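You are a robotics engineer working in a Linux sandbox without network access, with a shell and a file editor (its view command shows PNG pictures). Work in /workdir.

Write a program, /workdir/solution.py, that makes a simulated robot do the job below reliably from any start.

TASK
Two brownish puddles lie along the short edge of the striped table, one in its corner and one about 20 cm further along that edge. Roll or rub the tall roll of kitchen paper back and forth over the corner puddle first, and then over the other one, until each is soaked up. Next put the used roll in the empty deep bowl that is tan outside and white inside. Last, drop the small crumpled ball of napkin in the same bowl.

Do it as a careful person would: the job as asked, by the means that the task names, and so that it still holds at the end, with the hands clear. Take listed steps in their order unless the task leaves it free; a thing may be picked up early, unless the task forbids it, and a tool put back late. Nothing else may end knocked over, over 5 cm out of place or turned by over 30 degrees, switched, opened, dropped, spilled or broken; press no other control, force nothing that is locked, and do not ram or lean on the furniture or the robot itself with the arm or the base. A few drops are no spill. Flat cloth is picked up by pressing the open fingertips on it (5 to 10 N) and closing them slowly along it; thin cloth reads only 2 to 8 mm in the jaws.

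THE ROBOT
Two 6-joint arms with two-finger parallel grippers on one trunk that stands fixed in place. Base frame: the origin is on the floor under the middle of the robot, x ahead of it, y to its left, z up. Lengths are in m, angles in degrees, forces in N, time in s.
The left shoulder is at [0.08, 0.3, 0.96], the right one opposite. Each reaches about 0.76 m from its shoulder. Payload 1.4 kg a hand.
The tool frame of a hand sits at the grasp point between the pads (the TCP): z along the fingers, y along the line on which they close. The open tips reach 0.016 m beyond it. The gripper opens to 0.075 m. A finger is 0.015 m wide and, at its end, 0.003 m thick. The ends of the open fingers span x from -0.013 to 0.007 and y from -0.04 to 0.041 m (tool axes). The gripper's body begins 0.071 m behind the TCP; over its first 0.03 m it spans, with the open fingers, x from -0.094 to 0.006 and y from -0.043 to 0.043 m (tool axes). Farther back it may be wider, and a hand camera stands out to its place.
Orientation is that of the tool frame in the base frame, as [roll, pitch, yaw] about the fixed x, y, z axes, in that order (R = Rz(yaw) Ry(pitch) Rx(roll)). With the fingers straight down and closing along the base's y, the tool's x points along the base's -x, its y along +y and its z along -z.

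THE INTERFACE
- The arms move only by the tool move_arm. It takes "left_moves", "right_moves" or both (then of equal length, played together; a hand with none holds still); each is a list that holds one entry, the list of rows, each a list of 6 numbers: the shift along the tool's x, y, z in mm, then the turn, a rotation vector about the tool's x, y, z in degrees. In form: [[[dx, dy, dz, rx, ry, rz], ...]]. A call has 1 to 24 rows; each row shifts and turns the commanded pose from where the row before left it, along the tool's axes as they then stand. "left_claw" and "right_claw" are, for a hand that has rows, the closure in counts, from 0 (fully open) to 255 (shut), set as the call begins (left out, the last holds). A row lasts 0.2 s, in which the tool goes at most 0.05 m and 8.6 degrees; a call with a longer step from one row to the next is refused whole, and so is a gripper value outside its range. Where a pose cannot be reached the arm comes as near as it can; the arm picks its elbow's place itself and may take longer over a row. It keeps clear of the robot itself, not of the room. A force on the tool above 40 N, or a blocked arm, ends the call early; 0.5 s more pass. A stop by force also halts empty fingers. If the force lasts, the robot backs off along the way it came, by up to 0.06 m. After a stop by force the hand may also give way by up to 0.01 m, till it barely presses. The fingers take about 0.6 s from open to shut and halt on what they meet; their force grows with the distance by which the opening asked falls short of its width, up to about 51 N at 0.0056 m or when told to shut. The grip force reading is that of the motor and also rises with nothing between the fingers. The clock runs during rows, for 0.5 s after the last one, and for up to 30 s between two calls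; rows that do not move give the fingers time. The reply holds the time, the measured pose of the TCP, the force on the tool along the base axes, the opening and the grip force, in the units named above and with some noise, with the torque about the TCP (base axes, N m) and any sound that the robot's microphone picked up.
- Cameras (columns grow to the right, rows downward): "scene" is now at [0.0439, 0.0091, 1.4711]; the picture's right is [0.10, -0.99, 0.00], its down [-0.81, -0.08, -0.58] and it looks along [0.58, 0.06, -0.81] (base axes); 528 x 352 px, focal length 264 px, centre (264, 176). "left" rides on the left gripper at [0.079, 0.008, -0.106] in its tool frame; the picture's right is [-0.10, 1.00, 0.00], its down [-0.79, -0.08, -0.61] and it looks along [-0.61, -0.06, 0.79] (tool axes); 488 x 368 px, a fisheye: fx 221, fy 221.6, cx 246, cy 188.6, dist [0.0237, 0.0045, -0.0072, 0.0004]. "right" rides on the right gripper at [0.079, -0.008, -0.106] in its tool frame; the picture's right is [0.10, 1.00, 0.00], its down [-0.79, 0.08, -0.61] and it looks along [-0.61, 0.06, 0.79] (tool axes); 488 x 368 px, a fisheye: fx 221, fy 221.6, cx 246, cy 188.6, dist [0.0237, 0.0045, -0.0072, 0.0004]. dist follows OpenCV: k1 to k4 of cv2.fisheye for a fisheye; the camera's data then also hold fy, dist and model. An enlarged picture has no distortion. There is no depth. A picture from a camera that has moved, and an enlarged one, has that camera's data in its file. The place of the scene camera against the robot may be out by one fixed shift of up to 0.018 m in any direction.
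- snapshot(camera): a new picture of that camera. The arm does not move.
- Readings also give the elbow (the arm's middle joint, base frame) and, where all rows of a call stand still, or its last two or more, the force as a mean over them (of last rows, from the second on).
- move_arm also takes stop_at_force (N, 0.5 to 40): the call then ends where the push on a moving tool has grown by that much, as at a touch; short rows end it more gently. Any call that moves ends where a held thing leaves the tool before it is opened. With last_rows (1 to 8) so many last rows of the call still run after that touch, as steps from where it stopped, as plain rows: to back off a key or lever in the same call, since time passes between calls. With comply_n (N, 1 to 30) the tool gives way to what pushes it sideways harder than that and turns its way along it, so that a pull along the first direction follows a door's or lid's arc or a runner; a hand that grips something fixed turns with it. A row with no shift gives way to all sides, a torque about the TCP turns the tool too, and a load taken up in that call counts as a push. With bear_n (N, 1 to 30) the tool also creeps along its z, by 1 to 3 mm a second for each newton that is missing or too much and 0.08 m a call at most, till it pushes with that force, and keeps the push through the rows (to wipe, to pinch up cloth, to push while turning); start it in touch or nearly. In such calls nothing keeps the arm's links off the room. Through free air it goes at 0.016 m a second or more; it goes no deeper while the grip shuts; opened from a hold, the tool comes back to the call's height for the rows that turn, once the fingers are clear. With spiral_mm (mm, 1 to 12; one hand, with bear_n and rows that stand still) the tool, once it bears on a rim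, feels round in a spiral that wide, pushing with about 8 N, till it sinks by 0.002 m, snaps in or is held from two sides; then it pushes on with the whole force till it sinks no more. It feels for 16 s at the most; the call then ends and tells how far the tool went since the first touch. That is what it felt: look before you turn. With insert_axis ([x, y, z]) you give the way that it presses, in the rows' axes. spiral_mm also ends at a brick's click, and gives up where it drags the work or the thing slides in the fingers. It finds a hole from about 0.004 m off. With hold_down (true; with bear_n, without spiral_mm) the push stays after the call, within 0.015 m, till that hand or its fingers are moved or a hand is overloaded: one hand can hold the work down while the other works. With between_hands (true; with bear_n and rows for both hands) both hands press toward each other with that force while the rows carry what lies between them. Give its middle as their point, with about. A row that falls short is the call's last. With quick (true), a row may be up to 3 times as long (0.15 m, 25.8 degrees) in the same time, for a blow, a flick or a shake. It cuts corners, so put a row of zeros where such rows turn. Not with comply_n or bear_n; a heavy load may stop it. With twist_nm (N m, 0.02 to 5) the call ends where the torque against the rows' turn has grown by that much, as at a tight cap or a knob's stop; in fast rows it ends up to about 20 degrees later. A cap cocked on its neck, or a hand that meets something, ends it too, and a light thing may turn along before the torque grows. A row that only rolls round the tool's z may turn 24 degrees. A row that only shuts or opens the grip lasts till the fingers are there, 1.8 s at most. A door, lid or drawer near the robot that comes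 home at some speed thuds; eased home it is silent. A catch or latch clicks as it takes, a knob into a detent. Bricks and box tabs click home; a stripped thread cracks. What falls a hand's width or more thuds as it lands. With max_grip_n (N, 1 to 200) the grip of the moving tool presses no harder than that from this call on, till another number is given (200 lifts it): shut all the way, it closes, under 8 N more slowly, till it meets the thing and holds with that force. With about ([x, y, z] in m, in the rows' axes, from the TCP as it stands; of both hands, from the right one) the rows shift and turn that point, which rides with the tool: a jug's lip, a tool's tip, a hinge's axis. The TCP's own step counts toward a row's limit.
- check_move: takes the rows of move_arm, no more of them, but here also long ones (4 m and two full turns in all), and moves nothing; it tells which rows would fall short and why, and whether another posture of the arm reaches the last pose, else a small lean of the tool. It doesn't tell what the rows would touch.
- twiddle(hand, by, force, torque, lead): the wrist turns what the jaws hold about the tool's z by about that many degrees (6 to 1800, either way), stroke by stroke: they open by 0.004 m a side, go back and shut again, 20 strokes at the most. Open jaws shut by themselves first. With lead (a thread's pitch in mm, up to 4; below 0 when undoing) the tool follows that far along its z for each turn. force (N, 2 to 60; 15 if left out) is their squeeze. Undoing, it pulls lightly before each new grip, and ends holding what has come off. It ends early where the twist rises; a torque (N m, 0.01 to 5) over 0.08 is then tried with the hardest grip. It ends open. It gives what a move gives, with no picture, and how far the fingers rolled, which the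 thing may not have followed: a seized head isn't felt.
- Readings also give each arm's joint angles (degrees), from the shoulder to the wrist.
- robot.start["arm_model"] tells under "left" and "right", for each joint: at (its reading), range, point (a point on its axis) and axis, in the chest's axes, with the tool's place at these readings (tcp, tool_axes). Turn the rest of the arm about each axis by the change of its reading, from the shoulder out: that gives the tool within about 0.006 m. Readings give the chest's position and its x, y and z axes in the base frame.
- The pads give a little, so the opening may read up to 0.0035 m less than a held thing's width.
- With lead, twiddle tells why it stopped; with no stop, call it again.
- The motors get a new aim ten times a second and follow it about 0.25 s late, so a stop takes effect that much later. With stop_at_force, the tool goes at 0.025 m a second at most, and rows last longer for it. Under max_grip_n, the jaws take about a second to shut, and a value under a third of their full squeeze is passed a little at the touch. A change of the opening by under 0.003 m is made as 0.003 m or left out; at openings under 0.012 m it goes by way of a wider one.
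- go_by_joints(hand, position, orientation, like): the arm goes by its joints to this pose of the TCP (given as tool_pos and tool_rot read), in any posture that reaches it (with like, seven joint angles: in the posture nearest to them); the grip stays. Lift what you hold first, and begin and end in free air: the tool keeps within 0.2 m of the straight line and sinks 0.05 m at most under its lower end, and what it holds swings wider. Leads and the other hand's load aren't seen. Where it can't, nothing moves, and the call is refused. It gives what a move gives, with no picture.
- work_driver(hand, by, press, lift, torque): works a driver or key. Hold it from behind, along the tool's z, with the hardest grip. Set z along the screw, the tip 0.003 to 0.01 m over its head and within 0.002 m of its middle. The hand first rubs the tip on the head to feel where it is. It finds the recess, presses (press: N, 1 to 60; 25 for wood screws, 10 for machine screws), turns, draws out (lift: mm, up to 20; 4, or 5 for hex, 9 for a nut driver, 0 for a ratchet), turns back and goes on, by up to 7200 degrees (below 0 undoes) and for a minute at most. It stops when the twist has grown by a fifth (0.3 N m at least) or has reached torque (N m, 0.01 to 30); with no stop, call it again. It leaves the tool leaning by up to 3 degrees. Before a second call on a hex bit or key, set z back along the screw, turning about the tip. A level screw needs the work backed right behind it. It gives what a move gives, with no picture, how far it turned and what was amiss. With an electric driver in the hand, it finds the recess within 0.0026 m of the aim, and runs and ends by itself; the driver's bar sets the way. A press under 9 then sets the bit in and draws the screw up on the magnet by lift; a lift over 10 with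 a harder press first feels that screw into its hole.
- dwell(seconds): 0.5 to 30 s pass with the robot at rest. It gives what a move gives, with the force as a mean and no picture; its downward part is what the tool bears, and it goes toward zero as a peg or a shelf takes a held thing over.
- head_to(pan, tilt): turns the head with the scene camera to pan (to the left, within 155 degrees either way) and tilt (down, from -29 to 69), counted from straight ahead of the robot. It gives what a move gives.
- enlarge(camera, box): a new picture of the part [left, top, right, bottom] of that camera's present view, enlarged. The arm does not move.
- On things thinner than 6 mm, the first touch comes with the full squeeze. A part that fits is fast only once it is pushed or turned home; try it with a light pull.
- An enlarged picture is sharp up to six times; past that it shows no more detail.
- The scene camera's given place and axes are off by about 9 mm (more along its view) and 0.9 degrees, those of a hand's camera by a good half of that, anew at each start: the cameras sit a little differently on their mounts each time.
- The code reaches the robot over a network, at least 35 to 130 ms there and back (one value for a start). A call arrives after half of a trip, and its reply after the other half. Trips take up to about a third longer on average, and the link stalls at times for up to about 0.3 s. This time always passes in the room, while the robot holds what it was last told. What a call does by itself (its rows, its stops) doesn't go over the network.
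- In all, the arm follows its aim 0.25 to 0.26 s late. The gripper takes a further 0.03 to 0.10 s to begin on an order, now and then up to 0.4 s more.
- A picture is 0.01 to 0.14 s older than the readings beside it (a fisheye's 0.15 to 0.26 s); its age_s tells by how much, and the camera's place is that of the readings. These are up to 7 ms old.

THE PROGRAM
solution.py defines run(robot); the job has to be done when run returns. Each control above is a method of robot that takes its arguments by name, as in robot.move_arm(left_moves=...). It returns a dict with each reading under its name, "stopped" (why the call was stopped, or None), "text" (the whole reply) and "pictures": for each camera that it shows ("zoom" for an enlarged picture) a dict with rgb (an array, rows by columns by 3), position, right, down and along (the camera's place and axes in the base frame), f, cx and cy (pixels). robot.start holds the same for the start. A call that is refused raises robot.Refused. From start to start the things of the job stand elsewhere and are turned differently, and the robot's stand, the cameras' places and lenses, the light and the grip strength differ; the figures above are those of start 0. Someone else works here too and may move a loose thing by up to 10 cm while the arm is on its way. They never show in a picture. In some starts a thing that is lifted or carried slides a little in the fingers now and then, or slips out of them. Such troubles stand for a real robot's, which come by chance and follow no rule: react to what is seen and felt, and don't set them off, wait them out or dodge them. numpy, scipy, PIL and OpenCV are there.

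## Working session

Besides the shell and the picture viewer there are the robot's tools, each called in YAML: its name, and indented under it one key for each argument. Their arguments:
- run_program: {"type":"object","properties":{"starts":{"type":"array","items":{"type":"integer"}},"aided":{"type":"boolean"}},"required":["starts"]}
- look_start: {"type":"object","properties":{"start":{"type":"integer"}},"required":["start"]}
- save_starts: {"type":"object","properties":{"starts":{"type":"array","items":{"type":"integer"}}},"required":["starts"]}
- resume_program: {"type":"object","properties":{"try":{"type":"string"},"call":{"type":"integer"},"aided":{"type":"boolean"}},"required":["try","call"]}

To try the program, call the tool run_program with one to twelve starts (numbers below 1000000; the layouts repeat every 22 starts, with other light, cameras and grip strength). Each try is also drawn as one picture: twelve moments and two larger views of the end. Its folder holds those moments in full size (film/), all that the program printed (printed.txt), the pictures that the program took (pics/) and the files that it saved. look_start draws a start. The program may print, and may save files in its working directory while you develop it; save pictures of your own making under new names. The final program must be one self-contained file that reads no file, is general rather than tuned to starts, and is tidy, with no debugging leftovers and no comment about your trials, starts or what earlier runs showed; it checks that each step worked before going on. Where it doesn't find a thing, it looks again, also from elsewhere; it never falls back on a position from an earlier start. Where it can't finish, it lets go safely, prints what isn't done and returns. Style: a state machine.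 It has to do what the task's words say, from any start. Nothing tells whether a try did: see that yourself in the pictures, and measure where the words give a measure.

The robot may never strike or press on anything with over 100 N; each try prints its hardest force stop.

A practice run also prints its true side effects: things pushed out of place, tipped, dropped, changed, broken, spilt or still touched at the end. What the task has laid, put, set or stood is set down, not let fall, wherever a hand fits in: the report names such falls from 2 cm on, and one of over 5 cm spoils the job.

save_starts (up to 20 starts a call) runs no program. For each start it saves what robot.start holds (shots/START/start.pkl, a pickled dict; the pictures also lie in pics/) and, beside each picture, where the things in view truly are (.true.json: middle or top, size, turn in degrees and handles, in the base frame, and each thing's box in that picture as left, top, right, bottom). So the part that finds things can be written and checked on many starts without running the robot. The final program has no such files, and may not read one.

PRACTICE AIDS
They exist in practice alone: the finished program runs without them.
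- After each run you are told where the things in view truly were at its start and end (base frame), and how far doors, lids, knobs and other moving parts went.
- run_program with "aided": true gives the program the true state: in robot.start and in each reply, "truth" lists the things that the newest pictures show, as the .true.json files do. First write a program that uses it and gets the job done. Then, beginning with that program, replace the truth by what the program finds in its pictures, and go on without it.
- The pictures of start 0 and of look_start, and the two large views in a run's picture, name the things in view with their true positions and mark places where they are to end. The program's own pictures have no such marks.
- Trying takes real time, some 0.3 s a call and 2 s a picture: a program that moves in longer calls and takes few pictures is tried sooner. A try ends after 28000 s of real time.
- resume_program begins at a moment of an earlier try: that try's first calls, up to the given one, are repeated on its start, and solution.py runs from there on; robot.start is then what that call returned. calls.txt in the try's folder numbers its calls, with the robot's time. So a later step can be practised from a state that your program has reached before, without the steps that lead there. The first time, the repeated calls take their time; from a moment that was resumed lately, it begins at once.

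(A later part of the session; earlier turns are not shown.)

```bash
cd /workdir && cat src/core.py src/arm.py
```

```text
from collections import Counter
from copy import copy
from enum import Enum
from itertools import product

import cv2
import numpy as np
from scipy.ndimage import gaussian_filter1d, maximum_filter1d, median_filter
from scipy.optimize import least_squares
from scipy.spatial.transform import Rotation

UP = np.array([0.0, 0.0, 1.0])
STAR = np.vstack([np.eye(3), -np.eye(3)])
TABLE_Z = 0.85
ROLL_RADIUS, ROLL_LENGTH, CORE_RADIUS = 0.0335, 0.198, 0.016
FLAP_OUT, FLAP_WIDTH, FLAP_LENGTH = 0.0345, 0.056, 0.152
FLAP_REACH = float(np.hypot(FLAP_OUT, FLAP_WIDTH))
BOWL_RADIUS, BOWL_LIP_RADIUS, BOWL_FOOT_RADIUS, BOWL_HEIGHT = 0.099, 0.102, 0.068, 0.13
NAPKIN_RADIUS = 0.022
HALF_ROLL, RIM_Z = ROLL_LENGTH / 2, TABLE_Z + BOWL_HEIGHT


def unit(v):
    v = np.asarray(v, float)
    return v / np.linalg.norm(v, axis=-1, keepdims=True)


def flat(point):
    return np.array([point[0], point[1], 0.0])


def turn(rotvec_deg):
    return Rotation.from_rotvec(np.asarray(rotvec_deg, float), degrees=True).as_matrix()


def turn_of(matrix):
    return Rotation.from_matrix(matrix).as_rotvec(degrees=True)


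def tool_frame(yaw, pitch, roll=0.0):
    """Tool axes for fingers that head along yaw and point pitch degrees below level."""
    level = np.array([[0.0, 0.0, 1.0], [0.0, 1.0, 0.0], [-1.0, 0.0, 0.0]])
    return turn([0, 0, yaw]) @ turn([0, pitch, 0]) @ level @ turn([0, 0, roll])


def wrap(degrees):
    return (degrees + 180) % 360 - 180


def level_way(yaw):
    return np.array([np.cos(np.radians(yaw)), np.sin(np.radians(yaw)), 0.0])


def grid(*axes):
    return np.stack(np.meshgrid(*axes, indexing="ij"), -1).reshape(-1, len(axes))


def ring(radii, count, z=0.0):
    angles = np.arange(count) * 2 * np.pi / count
    return np.array([[r * np.cos(a), r * np.sin(a), z] for r in radii for a in angles])


def across(axes):
    """Two unit vectors square to each of the given ones."""
    first = unit(np.cross(axes, [0.13, 0.99, 0.05]))
    return first, np.cross(axes, first)


def dot(a, b):
    return np.einsum("...i,...i->...", a, b)


def ramp(value, start, end):
    return np.clip((value - start) / (end - start), 0, 1).astype(np.float32)


def saturate(value, knee):
    return value / (value + knee)


class Roll:
    """The roll's middle, its axis, and the way to its flap's edge: a zero vector while that isn't known.

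    The flap is the loose last sheet. A held roll's axis points to the held end."""

    CIRCLE = ring([1.0], 12)[:, :2]

    def __init__(self, centre, axis, flap=(0, 0, 0)):
        self.centre, self.axis, self.flap = centre, axis, np.array(flap) - axis * (axis @ flap)

    def carried_to(self, position, axes):
        return Roll(position + axes @ self.centre, axes @ self.axis, axes @ self.flap)

    def seen_from(self, position, axes):
        return self.carried_to(-position @ axes, axes.T)

    def along(self, reach, count):
        return self.centre + np.outer(np.linspace(-reach, reach, count), self.axis)

    @property
    def end(self):
        return self.centre + HALF_ROLL * self.axis

    @property
    def flap_edge(self):
        return self.along(FLAP_LENGTH / 2, 7) + FLAP_REACH * self.flap

    @property
    def lowest(self):
        """The height of its lowest point above the table."""
        rim = self.centre[2] - abs(self.axis[2]) * HALF_ROLL - np.hypot(*self.axis[:2]) * ROLL_RADIUS
        return min(rim, self.flap_edge[:, 2].min()) - TABLE_Z

    def flap_bearing(self, axes):
        """By how many degrees the flap points to the left of the fingers of a hand with these axes."""
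        return np.degrees(np.arctan2(self.flap @ axes[:, 1], self.flap @ np.cross(axes[:, 1], self.axis)))

    def points(self, margin=0.005):
        """Points that enclose it."""
        circle = (ROLL_RADIUS + margin) * self.CIRCLE @ np.array(across(self.axis))
        return np.vstack([(self.along(HALF_ROLL + margin, 9)[:, None] + circle).reshape(-1, 3), self.flap_edge])

    def distance(self, points):
        """How far points lie from it."""
        def from_rod(centre, radius, half):
            along = (points - centre) @ self.axis
            aside = np.linalg.norm(points - centre - along[..., None] * self.axis, axis=-1) - radius
            beyond = np.abs(along) - half
            return np.hypot(np.maximum(aside, 0), np.maximum(beyond, 0)) + np.minimum(np.maximum(aside, beyond), 0)

        return np.minimum(from_rod(self.centre, ROLL_RADIUS, HALF_ROLL),
                          from_rod(self.centre + (FLAP_REACH - 0.012) * self.flap, 0.012, FLAP_LENGTH / 2))


class View:
    """One picture with its camera's geometry."""

    def __init__(self, picture):
        self.rgb = np.asarray(picture["rgb"], np.float32)
        self.origin = np.array(picture["position"], float)
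        self.axes = np.column_stack([picture["right"], picture["down"], picture["along"]])
        self.focal = np.array([picture["f"], picture.get("fy", picture["f"])], float)
        self.centre = np.array([picture["cx"], picture["cy"]], float) - 0.5
        self.dist = picture["dist"] if picture.get("model") == "fisheye" else None
        self.smooth = cv2.GaussianBlur(self.rgb, (0, 0), 0.8)

    def carried_to(self, position, axes):
        """This view, given in a frame, when that frame stands at a pose."""
        view = copy(self)
        view.origin, view.axes = position + axes @ self.origin, axes @ self.axes
        return view

    def seen_from(self, position, axes):
        """This view in the frame that stands at a pose."""
        return self.carried_to(-position @ axes, axes.T)

    def _bend(self, angle):
        a2 = angle * angle
        k = self.dist
        return 1 + a2 * (k[0] + a2 * (k[1] + a2 * (k[2] + a2 * k[3])))

    def project(self, points):
        local = (np.asarray(points) - self.origin) @ self.axes
        if self.dist is None:
            scale = 1 / np.maximum(local[..., 2], 1e-3)
        else:
            radius = np.maximum(np.hypot(local[..., 0], local[..., 1]), 1e-9)
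            angle = np.arctan2(radius, local[..., 2])
            scale = angle * self._bend(np.minimum(angle, 1.6)) / radius
        return self.centre + self.focal * local[..., :2] * scale[..., None]

    def rays(self, pixels):
        flat = (np.asarray(pixels, float) - self.centre) / self.focal
        if self.dist is None:
            local = np.concatenate([flat, np.ones_like(flat[..., :1])], -1)
        else:
            radius = np.maximum(np.linalg.norm(flat, axis=-1, keepdims=True), 1e-9)
            angle = radius
            for _ in range(6):
                angle = radius / self._bend(angle)
            local = np.concatenate([flat / radius * np.sin(angle), np.cos(angle)], -1)
        return unit(local @ self.axes.T)

    def on_level(self, pixels, z):
        rays = self.rays(pixels)
        return self.origin + rays * ((z - self.origin[2]) / rays[..., 2:])

    def shows(self, pixels, margin=2):
        height, width = self.rgb.shape[:2]
        inside = ((pixels >= margin) & (pixels <= np.array([width, height]) - 1 - margin)).all(-1)
        if self.dist is not None:
            inside &= np.linalg.norm(pixels - self.centre, axis=-1) < 0.49 * width
        return inside

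    def colours(self, pixels, image=None):
        image = self.smooth if image is None else image
        flat = np.asarray(pixels, np.float32).reshape(-1, 2)
        count = len(flat)
        padded = np.zeros((-(-count // 1024) * 1024, 2), np.float32)
        padded[:count] = flat
        found = cv2.remap(image, padded.reshape(-1, 1024, 2), None, cv2.INTER_LINEAR,
                          borderMode=cv2.BORDER_REPLICATE)
        return found.reshape((-1,) + image.shape[2:])[:count].reshape(np.shape(pixels)[:-1] + image.shape[2:])

    def at_height(self, point, z):
        """The place at this height on the line of sight to a point."""
        return self.origin + (point - self.origin) * (z - self.origin[2]) / (point[2] - self.origin[2])

    def outline(self, points, outward):
        """Pixels of outline points, and unit pixel steps that lead out of the thing there."""
        pixels = self.project(points)
        return pixels, unit(self.project(points + 1e-3 * outward) - pixels)


def finger_outline():
    """Points on the open fingers' edges as the hand camera sees them, with tangents (tool frame)."""
    edges = (([[-7.4, 37.5, 13], [-24.4, 37.5, -10], [-40, 37.5, -35]], 8, 1),
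             ([[7.8, 39.3, 12], [7.8, 44, -14.9], [7.8, 56.9, -46]], 8, -1),
             ([[5.1, 38.3, 16], [5.1, 39.2, 16]], 2, -1))
    points, tangents = [], []
    for side in (-1, 1):
        for corners, count, sense in edges:
            corners = np.array(corners) * [1, side, 1] / 1000
            for a, b in zip(corners[:-1], corners[1:]):
                points += [a + (b - a) * (i + 0.5) / count for i in range(count)]
                tangents += [unit(b - a) * side * sense] * count
    return np.array(points), np.array(tangents)


def camera_shift(view):
    """How far a hand camera sits from its given place, from a view of the open fingers (both in the tool frame)."""
    points, tangents = finger_outline()
    along = unit(view.project(points + 1e-3 * tangents) - view.project(points))
    out, light = np.column_stack([-along[:, 1], along[:, 0]]), view.smooth.max(2) + 10

    def score(shifts, reach):
        pixels = view.project(points - shifts[:, None])
        return np.tanh(3 * np.log(view.colours(pixels + reach * out, light)
                                  / view.colours(pixels - reach * out, light))).mean(1)

    shifts = grid(np.arange(-15, 16, 1.5), np.arange(-10, 11, 1.0), np.arange(-18, 19, 1.5)) / 1000
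    shifts = shifts[np.argmax(score(shifts, 2.0))] + grid(*[np.arange(-2, 2.1, 0.25)] * 3) / 1000
    scores = score(shifts, 0.6)
    return shifts[scores >= np.quantile(scores, 0.995)].mean(0)


HAND_BALLS = np.array([[83, 0, -112, 23], [42, 0, -125, 18], [-44, 0, -105, 52], [-44, 0, -166, 45],
                       [-8, 44, -45, 16], [-8, -44, -45, 16], [-45, 38, -52, 20], [-45, -38, -52, 20],
                       [-2, 39, 8, 9], [-2, -39, 8, 9], [-5, 41, -15, 12], [-5, -41, -15, 12]]) / 1000


class Blocked(Exception):
    """A move ended early."""


class Lost(Exception):
    """What the hand held has left it."""


def swing_about(position, axes, point, rotvec):
    rotation = turn(rotvec)
    return point + rotation @ (position - point), rotation @ axes


class Arm:
    """One arm. Its poses are the read ones put right by the wrist joints' offsets."""

    def __init__(self, robot, side):
        self.robot, self.side = robot, side
        model = robot.start["arm_model"][side]
        points = np.array(model["point"]) + robot.start["chest position"]
        tcp = np.array(model["tcp"]) + robot.start["chest position"]
        axes = Rotation.from_matrix(np.array(model["tool_axes"]).T).as_matrix()
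        wrist = points[6] + axes[:, 2] * (axes[:, 2] @ (points[5] - points[6]))
        self.base = np.r_[points[0, :2], points[1, 2]]
        self.shoulder_offset = np.linalg.norm(points[1] - self.base)
        self.links = np.linalg.norm(points[3] - points[1]), np.linalg.norm(points[4] - points[3])
        self.roll_limit = model["range"][6][1]
        self.pitch_limit = (model["range"][4][1] - model["at"][4]
                            + np.degrees(np.arccos(unit(points[4] - points[3]) @ unit(wrist - points[4]))))
        self.to_wrist = axes.T @ (wrist - tcp)
        self.wrist_link = np.linalg.norm(wrist - points[4])
        self.home = tcp, axes
        self.camera_shift = np.zeros(3)
        self.least_gap = -1.0
        self.bend, self.twist, self.offset = 0.0, 0.0, np.zeros(3)
        self.read(robot.start)
        self.command = self.reading
        self.camera = View(robot.start["pictures"][side]).seen_from(*self.reading)

    def joints_of(self, position, axes):
        """The wrist's middle, the point where the hand pitches, and the axis of that pitch."""
        wrist = position + axes @ self.to_wrist
        normal = unit(np.cross(UP, wrist - self.base))
        return wrist, wrist - self.wrist_link * unit(axes[:, 2] - normal * (normal @ axes[:, 2])), normal

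    def bent(self, position, axes, bend, twist):
        wrist, pitch_point, normal = self.joints_of(position, axes)
        return swing_about(*swing_about(position, axes, wrist, twist * axes[:, 2]), pitch_point, bend * normal)

    def calibrate(self, bend, twist):
        self.bend, self.twist = bend, twist
        self.offset = self.home[0] - self.bent(*self.home, bend, twist)[0]
        self.position, self.axes = self.to_true(*self.reading)

    def to_true(self, position, axes):
        position, axes = self.bent(position, axes, self.bend, self.twist)
        return position + self.offset, axes

    def to_read(self, position, axes):
        return self.bent(position - self.offset, axes, -self.bend, -self.twist)

    @property
    def aim(self):
        return self.to_true(*self.command)

    def read(self, reply):
        self.reply = reply
        self.reading = (np.array(reply[self.side + "_tool_pos"]),
                        Rotation.from_euler("xyz", reply[self.side + "_tool_rot"], degrees=True).as_matrix())
        self.position, self.axes = self.to_true(*self.reading)
        self.gap = reply[self.side + "_finger_gap"]

    def heading(self, point):
        way = np.asarray(point)[:2] - (self.base + self.offset)[:2]
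        return float(np.degrees(np.arctan2(way[1], way[0])))

    def margins(self, position, axes):
        """How much farther the arm stretches from this pose, and the degrees left to pitch and to turn the wrist."""
        _, pitch_point, normal = self.joints_of(position - self.offset, axes)
        outward, (upper, lower) = np.array([normal[1], -normal[0], 0.0]), self.links
        way = pitch_point - self.base - self.shoulder_offset * outward
        stretch = np.linalg.norm(way)
        inner = np.arccos(np.clip((stretch ** 2 + lower ** 2 - upper ** 2) / (2 * stretch * lower), -1, 1))
        forearm = np.arctan2(way @ outward, way[2]) + inner
        pitch = wrap(np.degrees(np.arctan2(axes[:, 2] @ outward, axes[2, 2]) - forearm))
        sway = np.degrees(np.arcsin(np.clip(normal @ axes[:, 2], -1, 1)))
        roll = np.degrees(np.arctan2(normal @ axes[:, 0], normal @ axes[:, 1]))
        return (upper + lower - 0.011 - stretch, self.pitch_limit - 4 - pitch,
                min(pitch + 70, 77 - abs(sway), self.roll_limit - 4 - abs(roll), 500 * (stretch - 0.11)))

    def spare(self, position, axes):
        """How far this pose lies inside the arm's reach, with the elbow usefully bent; below 0: outside."""
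        stretch, *degrees = self.margins(position, axes)
        return min(stretch, 0.003 * min(degrees))

    def within_reach(self, position, axes):
        """The pose, drawn in or with the fingers raised as far as the arm needs."""
        for _ in range(60):
            stretch, pitch, _ = self.margins(position, axes)
            heading = self.heading(position)
            if pitch < 0:
                axes = turn(level_way(heading - 90)) @ axes
            elif stretch < 0.003:
                position = position - 0.004 * level_way(heading)
            else:
                break
        return position, axes

    def hull(self, position, axes):
        """Balls that cover the hand and the wrist: middles and radii."""
        pitch_point = self.joints_of(position - self.offset, axes)[1] + self.offset
        return np.vstack([position + HAND_BALLS[:, :3] @ axes.T, pitch_point]), np.r_[HAND_BALLS[:, 3], 0.045]

    def solids(self):
        """The hand and the forearm as clouds of points, to tell what they hide."""
        middles, radii = self.hull(self.position, self.axes)
        balls = middles[:, None] + 1.15 * radii[:, None, None] * STAR
        elbow = balls[-1] - middles[-1] + self.reply[self.side + "_elbow"]
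        return [balls[:3].reshape(-1, 3), balls[2:].reshape(-1, 3), np.vstack([balls[-1], elbow])]

    def follow(self, poses, step=0.035, angle=7.0, claw=None, **options):
        """Commands the tool through poses on straight lines."""
        stations, (position, axes) = [self.command], self.aim
        for goal, goal_axes in poses:
            way, swing = np.asarray(goal) - position, turn_of(axes.T @ goal_axes)
            count = max(1, int(np.ceil(max(np.linalg.norm(way) / step, np.linalg.norm(swing) / angle))))
            stations += [self.to_read(position + way * k / count, axes @ turn(swing * k / count))
                         for k in range(1, count + 1)]
            position, axes = np.asarray(goal), goal_axes
        rows = [np.r_[1000 * a.T @ (q - p), turn_of(a.T @ b)].tolist()
                for (p, a), (q, b) in zip(stations[:-1], stations[1:])]
        if claw is not None:
            options[self.side + "_claw"] = int(claw)
        for first in range(0, len(rows), 24):
            options[self.side + "_moves"] = [rows[first:first + 24]]
            sabotage(self, options, step)  # DEBUG
            self.read(self.robot.move_arm(**options))
            watch(self)  # DEBUG
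            ended = self.reply["stopped"] or "out of reach" in self.reply["text"]
            self.command = self.reading if ended else stations[min(first + 24, len(rows))]
            if self.gap < self.least_gap:
                raise Lost
            if ended:
                raise Blocked(self.reply["stopped"] or "out of reach")

    def resume(self):
        """After a move that ended early, makes the commanded pose known again."""
        position, axes = self.reading
        self.read(self.robot.go_by_joints(hand=self.side, position=position.tolist(),
                                          orientation=Rotation.from_matrix(axes).as_euler("xyz", degrees=True).tolist(),
                                          like=self.reply[self.side + "_joint angles"]))
        self.command = position, axes

    def move(self, position, axes=None, **options):
        self.follow([(position, self.aim[1] if axes is None else axes)], **options)

    def shift(self, way, **options):
        self.move(self.aim[0] + way, **options)

    def glide(self, position, axes):
        """Moves slowly to a pose, aiming beside it by as much as the tool now trails its command."""
        aim, aim_axes = self.aim
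        self.move(position + flat(aim - self.position), aim_axes @ self.axes.T @ axes, step=0.01, angle=3)

    def trim(self, target, tolerance=0.001):
        """Brings the fingers onto a target, across their length, by the wrist's light joints alone."""
        for _ in range(4):
            miss = (target - self.position) @ self.axes
            if np.hypot(*miss[:2]) < tolerance:
                break
            position, axes = self.aim
            wrist, pitch_point, normal = self.joints_of(position - self.offset, axes)
            wrist, pitch_point = wrist + self.offset, pitch_point + self.offset
            sway = unit(np.cross(axes[:, 2], normal))
            effects = np.column_stack([np.cross(sway, position - wrist), np.cross(normal, position - pitch_point)])
            angles = np.clip(np.degrees(np.linalg.solve((axes.T @ effects)[:2], miss[:2])), -4, 4)
            self.move(*swing_about(*swing_about(position, axes, wrist, angles[0] * sway),
                                   pitch_point, angles[1] * normal))

    def settle(self, position, axes):
        """Moves to a pose and makes up for the joints' friction and sag."""
        self.move(position, axes, step=0.012)
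        along = (position - self.position) @ self.axes[:, 2]
        if abs(along) > 0.003:
            self.shift(along * self.axes[:, 2])
        self.trim(position, 0.002)

    def grip(self, claw, **options):
        self.follow([self.aim] * 4, claw=claw, **options)

    def find_camera(self):
        """Finds where the hand's camera truly sits, from its picture of the open fingers."""
        self.camera_shift = camera_shift(self.camera)
        self.camera.origin += self.camera_shift

    def view_of(self, picture):
        """A picture that the hand's camera has just taken, placed where that camera truly is."""
        view = View(picture).seen_from(*self.reading)
        view.origin += self.camera_shift
        return view.carried_to(self.position, self.axes)

    def look(self):
        self.follow([self.aim])
        return self.view_of(self.robot.snapshot(camera=self.side)["pictures"][self.side])
```

```bash
cd /workdir && cat src/rollfit.py src/find.py src/napkin.py src/dev.py
```

```text
def contrast(a, b):
    difference = a - b
    return np.sqrt(dot(difference, difference)) / (np.maximum(a, b) @ np.full(3, 1 / 3, np.float32) + 25)


def body_outline(eye):
    """A roll's edges as seen from eye (in the roll's frame, z along it).

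    Returns points, outward directions, and where plain paper lies for some way inside the edge."""
    distance = np.maximum(np.hypot(eye[..., 0], eye[..., 1]), 1.05 * ROLL_RADIUS)
    facing, graze = np.arctan2(eye[..., 1], eye[..., 0]), np.arccos(ROLL_RADIUS / distance)
    along = np.array([0.08, 0.25, 0.42, 0.58, 0.72, 0.82, 0.87, 0.91, 0.95])
    along = np.r_[-along, along] * HALF_ROLL
    steps = np.linspace(-0.93, 0.93, 14)
    points, outward, plain = [], [], []
    for sign in (-1, 1):
        angle = facing + sign * graze + 0 * along
        normal = np.stack([np.cos(angle), np.sin(angle), 0 * angle], -1)
        points.append(ROLL_RADIUS * normal + along[:, None] * UP)
        outward.append(normal)
        plain.append(np.ones(angle.shape, bool))
    for sign in (-1, 1):
        face_shown = sign * eye[..., 2] > HALF_ROLL
        angle = facing + np.where(face_shown, np.pi + steps * (np.pi - graze), steps * graze)
        normal = np.stack([np.cos(angle), np.sin(angle), 0 * angle], -1)
        rim = (ROLL_RADIUS - 0.001) * normal + sign * UP * HALF_ROLL
        square = unit(np.cross(np.cross(UP, normal), rim - eye))
        points.append(rim)
        outward.append(square * np.sign(dot(square, normal + sign * UP))[..., None])
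        plain.append(np.broadcast_to(~face_shown, angle.shape))
    return np.concatenate(points, 1), np.concatenate(outward, 1), np.concatenate(plain, 1)


def core_outline(eye):
    """The edge of the core's opening on the end nearer to eye: points, directions into it, and whether it shows."""
    angle = np.arctan2(eye[..., 1], eye[..., 0]) + np.arange(10) * np.pi / 5
    normal = np.stack([np.cos(angle), np.sin(angle), 0 * angle], -1)
    rim = CORE_RADIUS * normal + np.sign(eye[..., 2:]) * UP * HALF_ROLL
    square = unit(np.cross(np.cross(UP, normal), rim - eye))
    slant = (np.abs(eye[..., 2]) - HALF_ROLL) / np.linalg.norm(rim - eye, axis=-1)
    return rim, -square * np.sign(dot(square, normal))[..., None], slant > 0.3


def flap_outline(eye):
    """The free edges of the roll's loose sheet, as body_outline gives those of the roll."""
    ends = [[FLAP_OUT, FLAP_WIDTH * y, 0.004 + z * FLAP_LENGTH / 2] for z in (-1, 1) for y in (0.3, 0.5, 0.7, 0.88)]
    points = np.array(ends + [[FLAP_OUT, FLAP_WIDTH, 0.004 + z * FLAP_LENGTH / 2] for z in np.linspace(-0.9, 0.9, 8)])
    outward = np.array([[0, 0, -1.0]] * 4 + [[0, 0, 1.0]] * 4 + [[0, 1.0, 0]] * 8)
    square = unit(np.cross(np.cross(outward, [1.0, 0, 0]), points - eye))
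    return points + 0 * eye, square * np.sign(dot(square, outward) + 1e-9)[..., None]


def beside_body(eye, points):
    """How far the lines of sight to these points pass from the roll's body."""
    rays = points - eye
    level = np.maximum(dot(rays[..., :2], rays[..., :2]), 1e-9)
    share = -dot(eye[..., :2], rays[..., :2]) / level
    nearest = eye + rays * share[..., None]
    aside = np.hypot(nearest[..., 0], nearest[..., 1])
    chord = np.sqrt(np.maximum(ROLL_RADIUS ** 2 - aside ** 2, 0) / level)
    over = np.abs(nearest[..., 2]) - chord * np.abs(rays[..., 2]) - HALF_ROLL
    return np.maximum(aside - ROLL_RADIUS, over * np.sqrt(level / dot(rays, rays)))


def roll_outline(origin, centres, frames):
    """Edges of rolls with their loose sheets: points, outward directions, which show, which border plain paper."""
    eye = np.einsum("ni,nij->nj", origin - centres, frames)[:, None]
    body, body_out, plain = body_outline(eye)
    rays = body - eye
    with np.errstate(divide="ignore", invalid="ignore"):
        crossing = eye + rays * ((FLAP_OUT - eye[..., :1]) / rays[..., :1])
    body_free = ~((np.abs(crossing[..., 1] - FLAP_WIDTH / 2) < FLAP_WIDTH / 2 + 0.008)
                  & (np.abs(crossing[..., 2] - 0.004) < FLAP_LENGTH / 2 + 0.002))
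    flap, flap_out = flap_outline(eye)
    flap_free = beside_body(eye, flap) > 0.003
    core, core_out, core_free = core_outline(eye)
    back = frames.transpose(0, 2, 1)
    return (centres[:, None] + np.concatenate([body, flap, core], 1) @ back,
            np.concatenate([body_out, flap_out, core_out], 1) @ back,
            np.concatenate([body_free, flap_free, core_free], 1),
            np.concatenate([plain, np.ones_like(flap_free), np.zeros_like(core_free)], 1))


def paper_map(view):
    """From 0 to 1: how much each pixel looks like plain paper."""
    rgb = view.smooth + 8
    top, low = rgb.max(2), rgb.min(2)
    pale = np.clip((top - 45) / 25, 0, 1) * np.clip((0.55 - (top - low) / top) / 0.12, 0, 1)
    return (pale * np.clip((rgb[..., 0] / rgb[..., 2] - 0.85) / 0.1, 0, 1)).astype(np.float32)


def roll_edges(view, paper, centres, frames, reach):
    """For each edge point of each roll: how well the picture bears it out, and whether it counts."""
    points, outward, free, plain = roll_outline(view.origin, centres, frames)
    pixels, out = view.outline(points, outward)
    outside, inside, deep, deeper = (view.colours(pixels + k * out) for k in (reach, -reach, -reach - 3, -2 * reach - 5))
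    is_paper = view.colours(pixels - (reach + 1) * out, paper)
    edge = saturate(contrast(inside, outside), 0.25) * is_paper - np.where(plain, saturate(contrast(deep, deeper), 0.25), 0.1)
    return edge + 0.15 * (is_paper - 1) - 0.05, free & view.shows(pixels)


def search(score, size, rounds=9, count=1000, seed=0):
    """Cross-entropy search over parameters that are standard normal beforehand."""
    random = np.random.default_rng(seed)
    samples = random.normal(size=(6 * count, size))
    for step in range(rounds):
        values = score(samples, step / (rounds - 1))
        elite = samples[np.argsort(-values)[:40]]
        spread = np.linalg.cholesky(np.cov(elite.T) + 1e-6 * np.eye(size))
        samples = np.repeat(elite, count // 40, 0)
        samples = np.vstack([elite, samples + 0.6 * random.normal(size=samples.shape) @ spread.T])
    return elite[0]


def fit_roll(view, guess, pivot, spread, tilt):
    """The roll near a guess (spread in m, tilt in degrees about pivot), and how well it fits."""
    paper, centre, axis = paper_map(view), guess.centre, guess.axis
    first, second = across(axis)
    lever = (centre - pivot) @ axis

    def poses(x):
        axes = unit(axis + np.radians(tilt) * (x[:, 3:4] * first + x[:, 4:5] * second))
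        side = x[:, 5:6] * first + x[:, 6:7] * second
        side = unit(side - axes * dot(axes, side)[:, None])
        return centre + spread * x[:, :3] + lever * (axes - axis), np.stack([side, np.cross(axes, side), axes], -1)

    def score(x, progress):
        x[:, 5:] = unit(x[:, 5:])
        edges, counted = roll_edges(view, paper, *poses(x), reach=4.0 - 2.7 * progress)
        return (edges * counted).sum(1) / 60 - 0.005 * dot(x[:, :5], x[:, :5])

    centres, frames = poses(search(score, 7)[None])
    edges, counted = roll_edges(view, paper, centres, frames, 1.5)
    fit_roll.last = centres, frames  # DEBUG
    return Roll(centres[0], frames[0, :, 2], guess.flap), float((edges * counted).sum() / max(counted.sum(), 25))


def likeness(view, points):
    """A picture's logarithm, how far each pixel's hue is from that at these points, and how steeply it changes."""
    log = np.log(view.smooth + 10)
    hue = log - log.mean(2, keepdims=True)
    own = np.median(view.colours(view.project(points), hue), 0)
    slope = np.hypot(cv2.Sobel(log, -1, 1, 0), cv2.Sobel(log, -1, 0, 1)).mean(2) / 8
    return log, np.linalg.norm(hue - own, axis=2), slope


def flap_scores(view, roll):
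    """Ways in which the roll's flap may stick out, and how well a picture bears out each."""
    frames = np.column_stack([*across(roll.axis), roll.axis]) @ turn(np.outer(np.arange(360), UP))
    eye = ((view.origin - roll.centre) @ frames)[:, None]
    log, off_hue, slope = likeness(view, roll.along(0.07, 30))
    plain = ramp(off_hue, 0.16, 0.08) * ramp(slope, 0.05, 0.02)
    sheet = grid([FLAP_OUT], np.linspace(0.1, 1, 10) * FLAP_WIDTH, np.linspace(-0.065, 0.07, 24)) + 0 * eye
    points = roll.centre + sheet @ frames.transpose(0, 2, 1)
    pixels, apart = view.project(points), beside_body(eye, sheet)
    shown = view.shows(pixels)
    facing = np.abs(unit(sheet - eye)[..., 0])
    face = ((2 * view.colours(pixels, plain) - 1) * (apart > 0.003) * facing * shown).sum(1) / (shown.sum(1) + 20)

    points, pixels, shown, apart = (part[:, -24:] for part in (points, pixels, shown, apart))
    out = unit(view.project(points + 1e-3 * roll.axis) - pixels)[..., ::-1] * [1.5, -1.5]
    step = view.colours(pixels + out, log) - view.colours(pixels - out, log)
    in_front = shown & (apart < -0.004) & (dot(sheet[:, -24:, :2], eye[..., :2]) > ROLL_RADIUS ** 2)
    shading = np.abs((step.mean(2) * in_front).sum(1)) / (in_front.sum(1) + 1)
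    inside = np.maximum(view.colours(pixels + 3 * out, plain), view.colours(pixels - 3 * out, plain))
    border = (saturate(np.linalg.norm(step, axis=2), 0.25) * inside - 0.3) * (apart > 0.003) * shown
    edge = ((saturate(shading, 0.1) - 0.45) * in_front.sum(1) + 0.6 * border.sum(1)) / (shown.sum(1) + 2)
    return frames @ unit([FLAP_OUT, FLAP_WIDTH, 0]), maximum_filter1d(face + edge, 13, mode="wrap")


def find_flap(sightings):
    """The way in which the flap sticks out, from pictures, each with the roll as it fits that one."""
    ways, scores = zip(*(flap_scores(view, roll) for view, roll in sightings))
    score = np.mean(scores, 0)
    return ways[-1][np.argmax(sum(gaussian_filter1d(score, width, mode="wrap") / width for width in (4, 30)))]


def rim_shift(view, hold, most):
    """How far, up to most, the held roll's end lies beyond its place along its axis (all in the tool frame)."""
    angles, shifts = np.radians(np.linspace(-35, 35, 9)), np.arange(-0.04, min(most, 0.02), 0.0005)
    arc = (np.outer(ROLL_RADIUS * np.cos(angles), np.cross(hold.axis, [0, 1, 0]))
           + np.outer(np.sin(angles), [0, 0.026, 0]))
    points = hold.end + arc + shifts[:, None, None] * hold.axis
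    _, off_hue, slope = likeness(view, points[:30].reshape(-1, 3))
    pixels = view.project(points)
    paper = ramp(view.colours(pixels, off_hue), 0.22, 0.1).mean(1)
    edge = np.minimum(np.median(view.colours(pixels, slope), 1), 0.15)
    return shifts[np.argmax(np.cumsum(paper - 0.6) + 60 * edge)]


def places(low, high, step, heights=(TABLE_Z,)):
    return grid(np.arange(low[0], high[0], step), np.arange(low[1], high[1], step), heights)


def mean_at(view, image, centres, offsets, weight=None, least=1.0):
    """The weighted mean of an image over a pattern of points about each of many places.

    Where less than the least share of the pattern has weight, the mean falls toward 0."""
    pixels = view.project((centres[:, None] + offsets).astype(np.float32))
    weights = view.shows(pixels) * (1.0 if weight is None else view.colours(pixels, weight))
    return (view.colours(pixels, image) * weights).mean(1) / np.maximum(weights.mean(1), least)


def covered(view, solids):
    """An image that is 1 where convex things, each given by points, stand in the picture."""
    mask = np.zeros(view.rgb.shape[:2], np.uint8)
    for points in solids:
        ahead = points[(points - view.origin) @ view.axes[:, 2] > 0.02]
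        if len(ahead) > 2:
            cv2.fillConvexPoly(mask, cv2.convexHull(np.clip(view.project(ahead), -9999, 9999).astype(np.int32)), 1)
    return mask.astype(np.float32)


def bowl_solid(bowl):
    return flat(bowl) + np.vstack([ring([BOWL_FOOT_RADIUS + 0.005], 24, TABLE_Z),
                                   ring([BOWL_RADIUS + 0.005], 24, TABLE_Z + BOWL_HEIGHT)])


def find_bowl(view, low, high, solids=()):
    """The bowl that is tan outside and white inside: about the middle of its foot, and how well it fits."""
    red, green, blue = np.moveaxis(view.smooth + 8, 2, 0)
    white = ramp(np.maximum(red, green) / blue, 1.42, 1.25) * ramp(blue / red, 1.4, 1.25) * ramp(green, 40, 60)
    tan = ramp(red / green, 1.2, 1.32) * ramp(green / blue, 1.1, 1.3)
    facing = unit(flat(view.origin) - flat((np.array(low) + high) / 2))
    wall = np.array([turn([0, 0, angle]) @ facing * (BOWL_FOOT_RADIUS + 0.24 * z) + z * UP
                     for angle in (-40, -20, 0, 20, 40) for z in (0.02, 0.04, 0.06)])
    free, feet = 1 - covered(view, solids), places(low, high, 0.008)
    fits = (mean_at(view, white, feet, ring([BOWL_RADIUS - 0.014], 40, BOWL_HEIGHT), free, 0.4)
            - mean_at(view, white, feet, ring([BOWL_RADIUS + 0.014], 40, BOWL_HEIGHT), free, 0.4)
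            + mean_at(view, white, feet, ring([0.03, 0.06], 8, BOWL_HEIGHT), free, 0.3)
            + mean_at(view, tan, feet, wall, free, 0.3)) / 3
    return feet[np.argmax(fits)], float(fits.max())


def fit_rim(view, foot, solids=(), depth=0.0, tilt=0.0):
    """The middle and the axis of the bowl's rim, from about where its foot is, and how well they fit.

    The rim may seem to lie off its height by about depth along the line of sight, and to slope by about tilt."""
    free, light, rim = 1 - covered(view, solids), np.log(view.smooth[..., 2] + 8), foot + BOWL_HEIGHT * UP
    ways, circle = np.array([[0.006, 0, 0], [0, 0.006, 0], depth * unit(rim - view.origin)]), ring([1.0], 48)

    def edges(x, reach):
        spokes = unit(circle - UP * (np.radians(tilt) * x[:, 3:] @ circle[:, :2].T)[..., None])
        inner, outer = (view.project((rim + x[:, :3] @ ways)[:, None] + (BOWL_LIP_RADIUS + step) * spokes)
                        for step in (-reach, reach))
        edge = np.tanh(2 * (view.colours(inner, light) - view.colours(outer, light)))
        return (edge * view.colours(inner, free) * view.shows(inner)).mean(1)

    best = search(lambda x, progress: edges(x, 0.005 - 0.004 * progress) - 0.002 * dot(x, x), 5, 12, 600)
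    return rim + best[:3] @ ways, unit(np.r_[np.radians(tilt) * best[3:], 1]), float(edges(best[None], 0.002)[0])


def find_standing_roll(view, low, high):
    """The likeliest upright roll, and how well it fits: a pale ring about a dark core, over a pale body."""
    paper, light = paper_map(view), np.log(view.smooth[..., 1] + 10)
    centres = places(low, high, 0.005, [TABLE_Z + HALF_ROLL])
    body = np.vstack([ring([0.022], 4, z) for z in (-0.07, -0.035, 0, 0.035)])
    top, core = ring([0.025], 12, HALF_ROLL), ring([0.006], 4, HALF_ROLL)
    hole = mean_at(view, light, centres, top) - mean_at(view, light, centres, core)
    score = mean_at(view, paper, centres, top) * mean_at(view, paper, centres, body) * np.minimum(hole, 1.5)
    return Roll(centres[np.argmax(score)], UP), float(score.max())


def find_lying_roll(view, low, high, solids):
    """The likeliest roll that lies on the table, and how well it fits: a long patch of plain paper."""
    light = np.log(view.smooth[..., 2] + 10)
    slope = np.hypot(cv2.Sobel(light, -1, 1, 0), cv2.Sobel(light, -1, 0, 1)) / 8
    plain = paper_map(view) * ramp(slope, 0.06, 0.025) * (1 - covered(view, solids))
    centres, found = places(low, high, 0.008, [TABLE_Z + ROLL_RADIUS]), []
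    patch = grid(np.linspace(-0.085, 0.085, 9), np.linspace(-0.02, 0.02, 5), [0])
    for yaw in range(0, 180, 9):
        score = mean_at(view, plain, centres, patch @ turn([0, 0, -yaw]))
        found.append((score.max(), centres[score >= score.max() - 0.02].mean(0), level_way(yaw)))
    fit, centre, axis = max(found, key=lambda entry: entry[0])
    return Roll(centre, axis), float(fit)


class Chart:
    """A picture redrawn as a map of the table, rows along the stripes' length."""

    def __init__(self, view, low, high, step, solids=(), z=TABLE_Z):
        xs, ys = np.arange(low[0], high[0], step), np.arange(low[1], high[1], step)
        self.step, self.points = step, grid(xs, ys, [z]).reshape(len(xs), len(ys), 3)
        pixels = view.project(self.points)
        self.log = np.log(view.colours(pixels) + 5)
        self.seen = view.shows(pixels) & (view.colours(pixels, covered(view, solids)) < 0.5)
        red, green, blue = np.moveaxis(self.log, 2, 0)
        self.brown = red - green + 0.17 * (blue - green) + 0.07 * red

    def disc(self, outer, inner=0.0):
        count = int(outer / self.step)
        distance = np.hypot(*np.mgrid[-count:count + 1, -count:count + 1]) * self.step
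        return ((distance <= outer) & (distance >= inner)).astype(np.float32)

    def mean(self, image, weight, kernel):
        """The weighted mean of an image under a kernel, and the share of the kernel that had weight."""
        total, share = (cv2.filter2D(part.astype(np.float32), -1, kernel / kernel.sum(), borderType=cv2.BORDER_CONSTANT)
                        for part in (image * weight, weight))
        return total / np.maximum(share, 1e-3), share

    def bright(self):
        """Where the map shows the pale stripes, wet or dry, and not the navy ones or their red seams."""
        red, green, blue = np.moveaxis(self.log, 2, 0)
        pale = (green - blue > 0.04) & (red - green < 0.6) & (green > np.quantile(green, 0.8) - 1.35)
        return self.seen & (cv2.erode(pale.astype(np.uint8), np.ones((1, int(0.007 / self.step) | 1))) > 0)


def find_puddles(view, low, high, solids):
    """The two puddles, the corner one first, and how well the weaker one shows."""
    chart = Chart(view, low, high, 0.002, solids)
    bright = chart.bright()
    dry = np.median(chart.brown[bright])
    wet = ramp(chart.brown - dry, 0.04, 0.09)
    inner, shown = chart.mean(wet, bright, chart.disc(0.044))
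    rim = chart.disc(0.07, 0.05)
    outer, around = chart.mean(wet, bright, rim)
    score = (inner - 1.5 * outer) * ramp(shown, 0.2, 0.45) * ramp(around, 0.2, 0.4)
    first = np.unravel_index(np.argmax(score), score.shape)
    apart = np.abs(chart.points - chart.points[first])
    beside = score * (apart[..., 0] < 0.05) * (np.abs(apart[..., 1] - 0.2) < 0.06)
    second = np.unravel_index(np.argmax(beside), score.shape)
    return sorted([chart.points[first], chart.points[second]], key=lambda point: -point[1]), float(beside[second])


def wet_spots(view, puddle, solids):
    """Points 1 mm apart that are still wet about a puddle's place, and the share of that place in view."""
    chart = Chart(view, puddle[:2] - 0.085, puddle[:2] + 0.085, 0.001, solids)
    near = np.linalg.norm(chart.points - puddle, axis=-1) < 0.068
    bright, seen = chart.bright(), cv2.erode(chart.seen.astype(np.uint8), np.ones((15, 15))) > 0
    tint = chart.brown + 0.2 * chart.log[..., 0]  # the same in the light as in the arm's shadow
    dry = np.quantile(tint[bright & ~near], 0.8) if (bright & ~near).any() else np.inf
    red, blue, brown = (image - median_filter(image, (45, 1), mode="mirror")
                        for image in (chart.log[..., 0], chart.log[..., 2], chart.brown))
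    navy = np.median(chart.log[..., 2] - chart.log[..., 0], axis=0) > 0.1
    wet = seen & near & np.where(navy, (blue < -0.4) & (red < 0.1), bright & ((brown > 0.07) | (tint > dry + 0.035)))
    wet = cv2.morphologyEx(wet.astype(np.uint8), cv2.MORPH_OPEN, np.ones((4, 4))) > 0
    wet_spots.last = chart, wet  # DEBUG
    return chart.points[wet], seen[near].mean()


def find_roll_in_bowl(view, bowl):
    """The roll that stands or leans in the bowl, found by its upper end, and how well it fits."""
    ways, leans, feet = grid(np.arange(0, 360, 6), np.arange(0, 43, 2), [-0.015, 0, 0.015, 0.03, 0.045]).T
    level = np.column_stack([np.cos(np.radians(ways)), np.sin(np.radians(ways)), 0 * ways])
    sine, cosine = np.sin(np.radians(leans))[:, None], np.cos(np.radians(leans))[:, None]
    axes = level * sine + UP * cosine
    tops = bowl - level * feet[:, None] + UP * (0.005 + ROLL_RADIUS * sine) + axes * ROLL_LENGTH
    faces = np.stack(across(axes), 1)
    light = np.log(view.smooth[..., 1] + 10)
    end, core = (ring(radii, 12)[:, :2] @ faces for radii in ([0.021, 0.029], [0.005, 0.011]))
    hole = mean_at(view, light, tops, end) - mean_at(view, light, tops, core)
    score = mean_at(view, paper_map(view), tops, end) * np.minimum(hole, 2) * (dot(view.origin - tops, axes) > 0)
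    best = np.argmax(score)
    return Roll(tops[best] - axes[best] * HALF_ROLL, axes[best]), float(score[best])


def change_in_bowl(before, after, bowl):
    """The largest share of a ball-sized patch in the bowl's mouth that differs between two pictures."""
    step = 0.0015
    mouth = [Chart(view, bowl[:2] - BOWL_RADIUS, bowl[:2] + BOWL_RADIUS, step, z=TABLE_Z + BOWL_HEIGHT)
             for view in (before, after)]
    inside = np.linalg.norm((mouth[0].points - bowl)[..., :2], axis=-1) < BOWL_RADIUS - 0.008
    change = (mouth[1].log - mouth[0].log).mean(2)
    change = ramp(np.abs(change - np.median(change[inside])), 0.03, 0.08) * inside
    return float(mouth[0].mean(change, np.ones_like(change), mouth[0].disc(0.7 * NAPKIN_RADIUS))[0].max())


def find_napkin(view, centres, solids):
    """The likeliest of these places for the crumpled ball, and how well it fits.

    The ball has the hue of the white stripes, is crinkled, and breaks the coloured stripes."""
    middle = centres.mean(0)
    face = np.array(across(unit(middle - view.origin))) * NAPKIN_RADIUS
    size = np.linalg.norm(view.project(middle + face[0]) - view.project(middle))
    height, width = view.rgb.shape[:2]
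    pixels = grid(np.arange(height), np.arange(width))[:, ::-1].reshape(height, width, 2).astype(np.float32)
    log = np.log(cv2.GaussianBlur(view.rgb, (0, 0), max(size / 20, 0.8)) + 10)
    red, green, blue = np.moveaxis(log, 2, 0)
    hue, free = 2 * green - red - blue, 1 - covered(view, solids)

    cloth = view.project(centres[::3, None] + ring([0.03, 0.06], 6)).reshape(-1, 2)
    cloth = cloth[view.shows(cloth) & (view.colours(cloth, free) > 0.5)]
    if len(cloth) < 50:
        return middle, 0.0
    blues = view.colours(cloth, blue)
    white = cloth[blues >= np.quantile(blues, 0.92)]
    hue, green = (image - np.median(view.colours(white, image)) for image in (hue, green))
    paper = ramp(np.abs(hue + 0.015), 0.1, 0.05) * ramp(green, -1.25, -0.85)

    ground = view.on_level(pixels, TABLE_Z).astype(np.float32)
    farther = [view.project(ground + [reach, 0, 0]) for reach in (-0.11, -0.08, -0.055, 0.055, 0.08, 0.11)]
    weights = [view.colours(at, free) * view.shows(at) for at in farther]
    usual = sum(w * view.colours(at, paper) for w, at in zip(weights, farther)) / np.maximum(sum(weights), 1e-3)
    coloured = ramp(usual, 0.6, 0.3) * (sum(weights) > 0.5)
    along = unit(farther[3] - farther[2] + 1e-6) * max(size / 12, 1)
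    crinkle = ramp(np.abs(view.colours(pixels + along, log) - view.colours(pixels - along, log)).mean(2), 0.02, 0.1)
    crinkle = cv2.GaussianBlur(crinkle, (0, 0), size / 8)
    inner, outer = ring([0.25, 0.55, 0.85], 12)[:, :2] @ face, ring([1.25, 1.55], 20)[:, :2] @ face
    breaks = (mean_at(view, paper, centres, inner, free * coloured, 0.25)
              - mean_at(view, paper, centres, outer, free * coloured, 0.25))
    score = (np.maximum(breaks, 0) * mean_at(view, paper, centres, inner, free, 0.6)
             * ramp(mean_at(view, crinkle, centres, inner, free, 0.6), 0.05, 0.45))
    find_napkin.maps = paper, crinkle, paper*coloured  # DEBUG
    best = centres[np.argmax(score)]
    near = (score >= 0.85 * score.max()) & (np.linalg.norm(centres - best, axis=1) < 0.02)
    return centres[near].mean(0), float(score.max())

import pickle
np.set_printoptions(precision=3, suppress=True, linewidth=200)
CALIBRATE_ONLY = False
KNOWN, KEPT, LAST = {}, [], {}
def truth(robot_reply):
    found = {t['name']: t for t in robot_reply.get('truth', [])}
    KNOWN.update(found)
    return found
def ttrue(job, name, fresh=False):
    truth(job.arm.reply)
    return np.array(KNOWN[name]['centre']) if name in KNOWN else np.full(3, np.nan)
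def terr(job, name, p, fresh=False):
    return ((p - ttrue(job, name))[:2] * 1000).round()
def tflap(job, roll):
    truth(job.arm.reply); t = KNOWN.get('kitchen roll')
    return t and (round(wrap(np.degrees(np.arctan2(roll.flap[1], roll.flap[0])) - t['yaw'] + 47)), round(wrap(t['yaw'] - 47 - job.arm.heading(roll.centre))))
def keep(tag, view, job, *more):
    truth(job.arm.reply)
    d = dict(vars(view)); d['rgb'] = view.rgb.astype(np.uint8); del d['smooth']
    hold = job.hold and vars(job.hold)
    more = [('Roll', vars(m)) if isinstance(m, Roll) else m for m in more]
    KEPT.append(tag)
    pickle.dump((d, dict(KNOWN), more, dict(bowl=job.bowl, pose=(job.arm.position, job.arm.axes), hold=hold)), open(f'v{len(KEPT):03d}_{tag}.pkl', 'wb'))
def tr(arm, name='kitchen roll'):
    truth(arm.reply); t = KNOWN.get(name)
    if t: print('     true', name[-6:], t['centre'], 'tilt', t['tilt'], 'in hand', ((t['centre']-arm.position)@arm.axes*1000).round(1))
LOGMOVES = []
def watch(arm):
    if LOGMOVES:
        import inspect
        p = LOGMOVES[0]; h = turn([0, 0, arm.heading(p)])
        print('      mv', [f.function for f in inspect.stack()[2:5] if f.function not in ('move', 'shift')][0], 'at', ((arm.position - p) @ h * 1000).round(), 'aim', ((arm.aim[0] - p) @ h * 1000).round(), 'pitch', round(np.degrees(np.arcsin(-arm.axes[2, 2]))), np.round(arm.margins(*arm.aim), 3))
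    T = truth(arm.reply); now = round(arm.reply['time_s'])
    if now > 750: raise SystemExit('time cap')
    if arm.reply.get('sound'): print('     ~', now, 'sound', arm.reply['sound'])
    for name, t in T.items():
        if name.endswith('el pan'): continue
        held = arm.least_gap > 0 and name == ('kitchen roll' if arm.least_gap > 0.02 else 'crumpled napkin')
        p = (t['centre']-arm.position)@arm.axes if held else np.array(t['centre'])
        if name in LAST and LAST[name][0] == held and np.linalg.norm(p-LAST[name][1]) < (0.005 if held or name == 'enamel bowl' else 0.012): continue
        if name in LAST and LAST[name][0] == held: print('     ~', now, name[-6:], 'IN HAND' if held else 'moved', (LAST[name][1]*1000).round(), '->', (p*1000).round(), 'tilt', t.get('tilt'), 'gap', arm.gap)
        LAST[name] = held, p
SLIP = {'on': False}
def sabotage(arm, options, step):
    if not SLIP['on'] or arm.least_gap < 0.02: return
    if 'n' not in SLIP:
        SLIP['n'] = np.random.default_rng(int(arm.robot.start['pictures']['scene']['rgb'].sum())).integers(1, 10)
    truth(arm.reply); t = KNOWN.get('kitchen roll')
    if not t or t['tilt'] < 14 or t['centre'][2] > 1.04: return
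    SLIP['n'] -= 1
    if SLIP['n'] > 0: return
    SLIP['on'] = False
    arm.read(arm.robot.move_arm(left_moves=[options['left_moves'][0][:2]], left_claw=0))
    arm.command = arm.reading
    print('SABOTAGE', arm.position, arm.axes[:, 2])
    raise Lost
import builtins
_log = open('log.txt', 'w')
def print(*a, **k):
    builtins.print(*a, **k, file=_log, flush=True)
```

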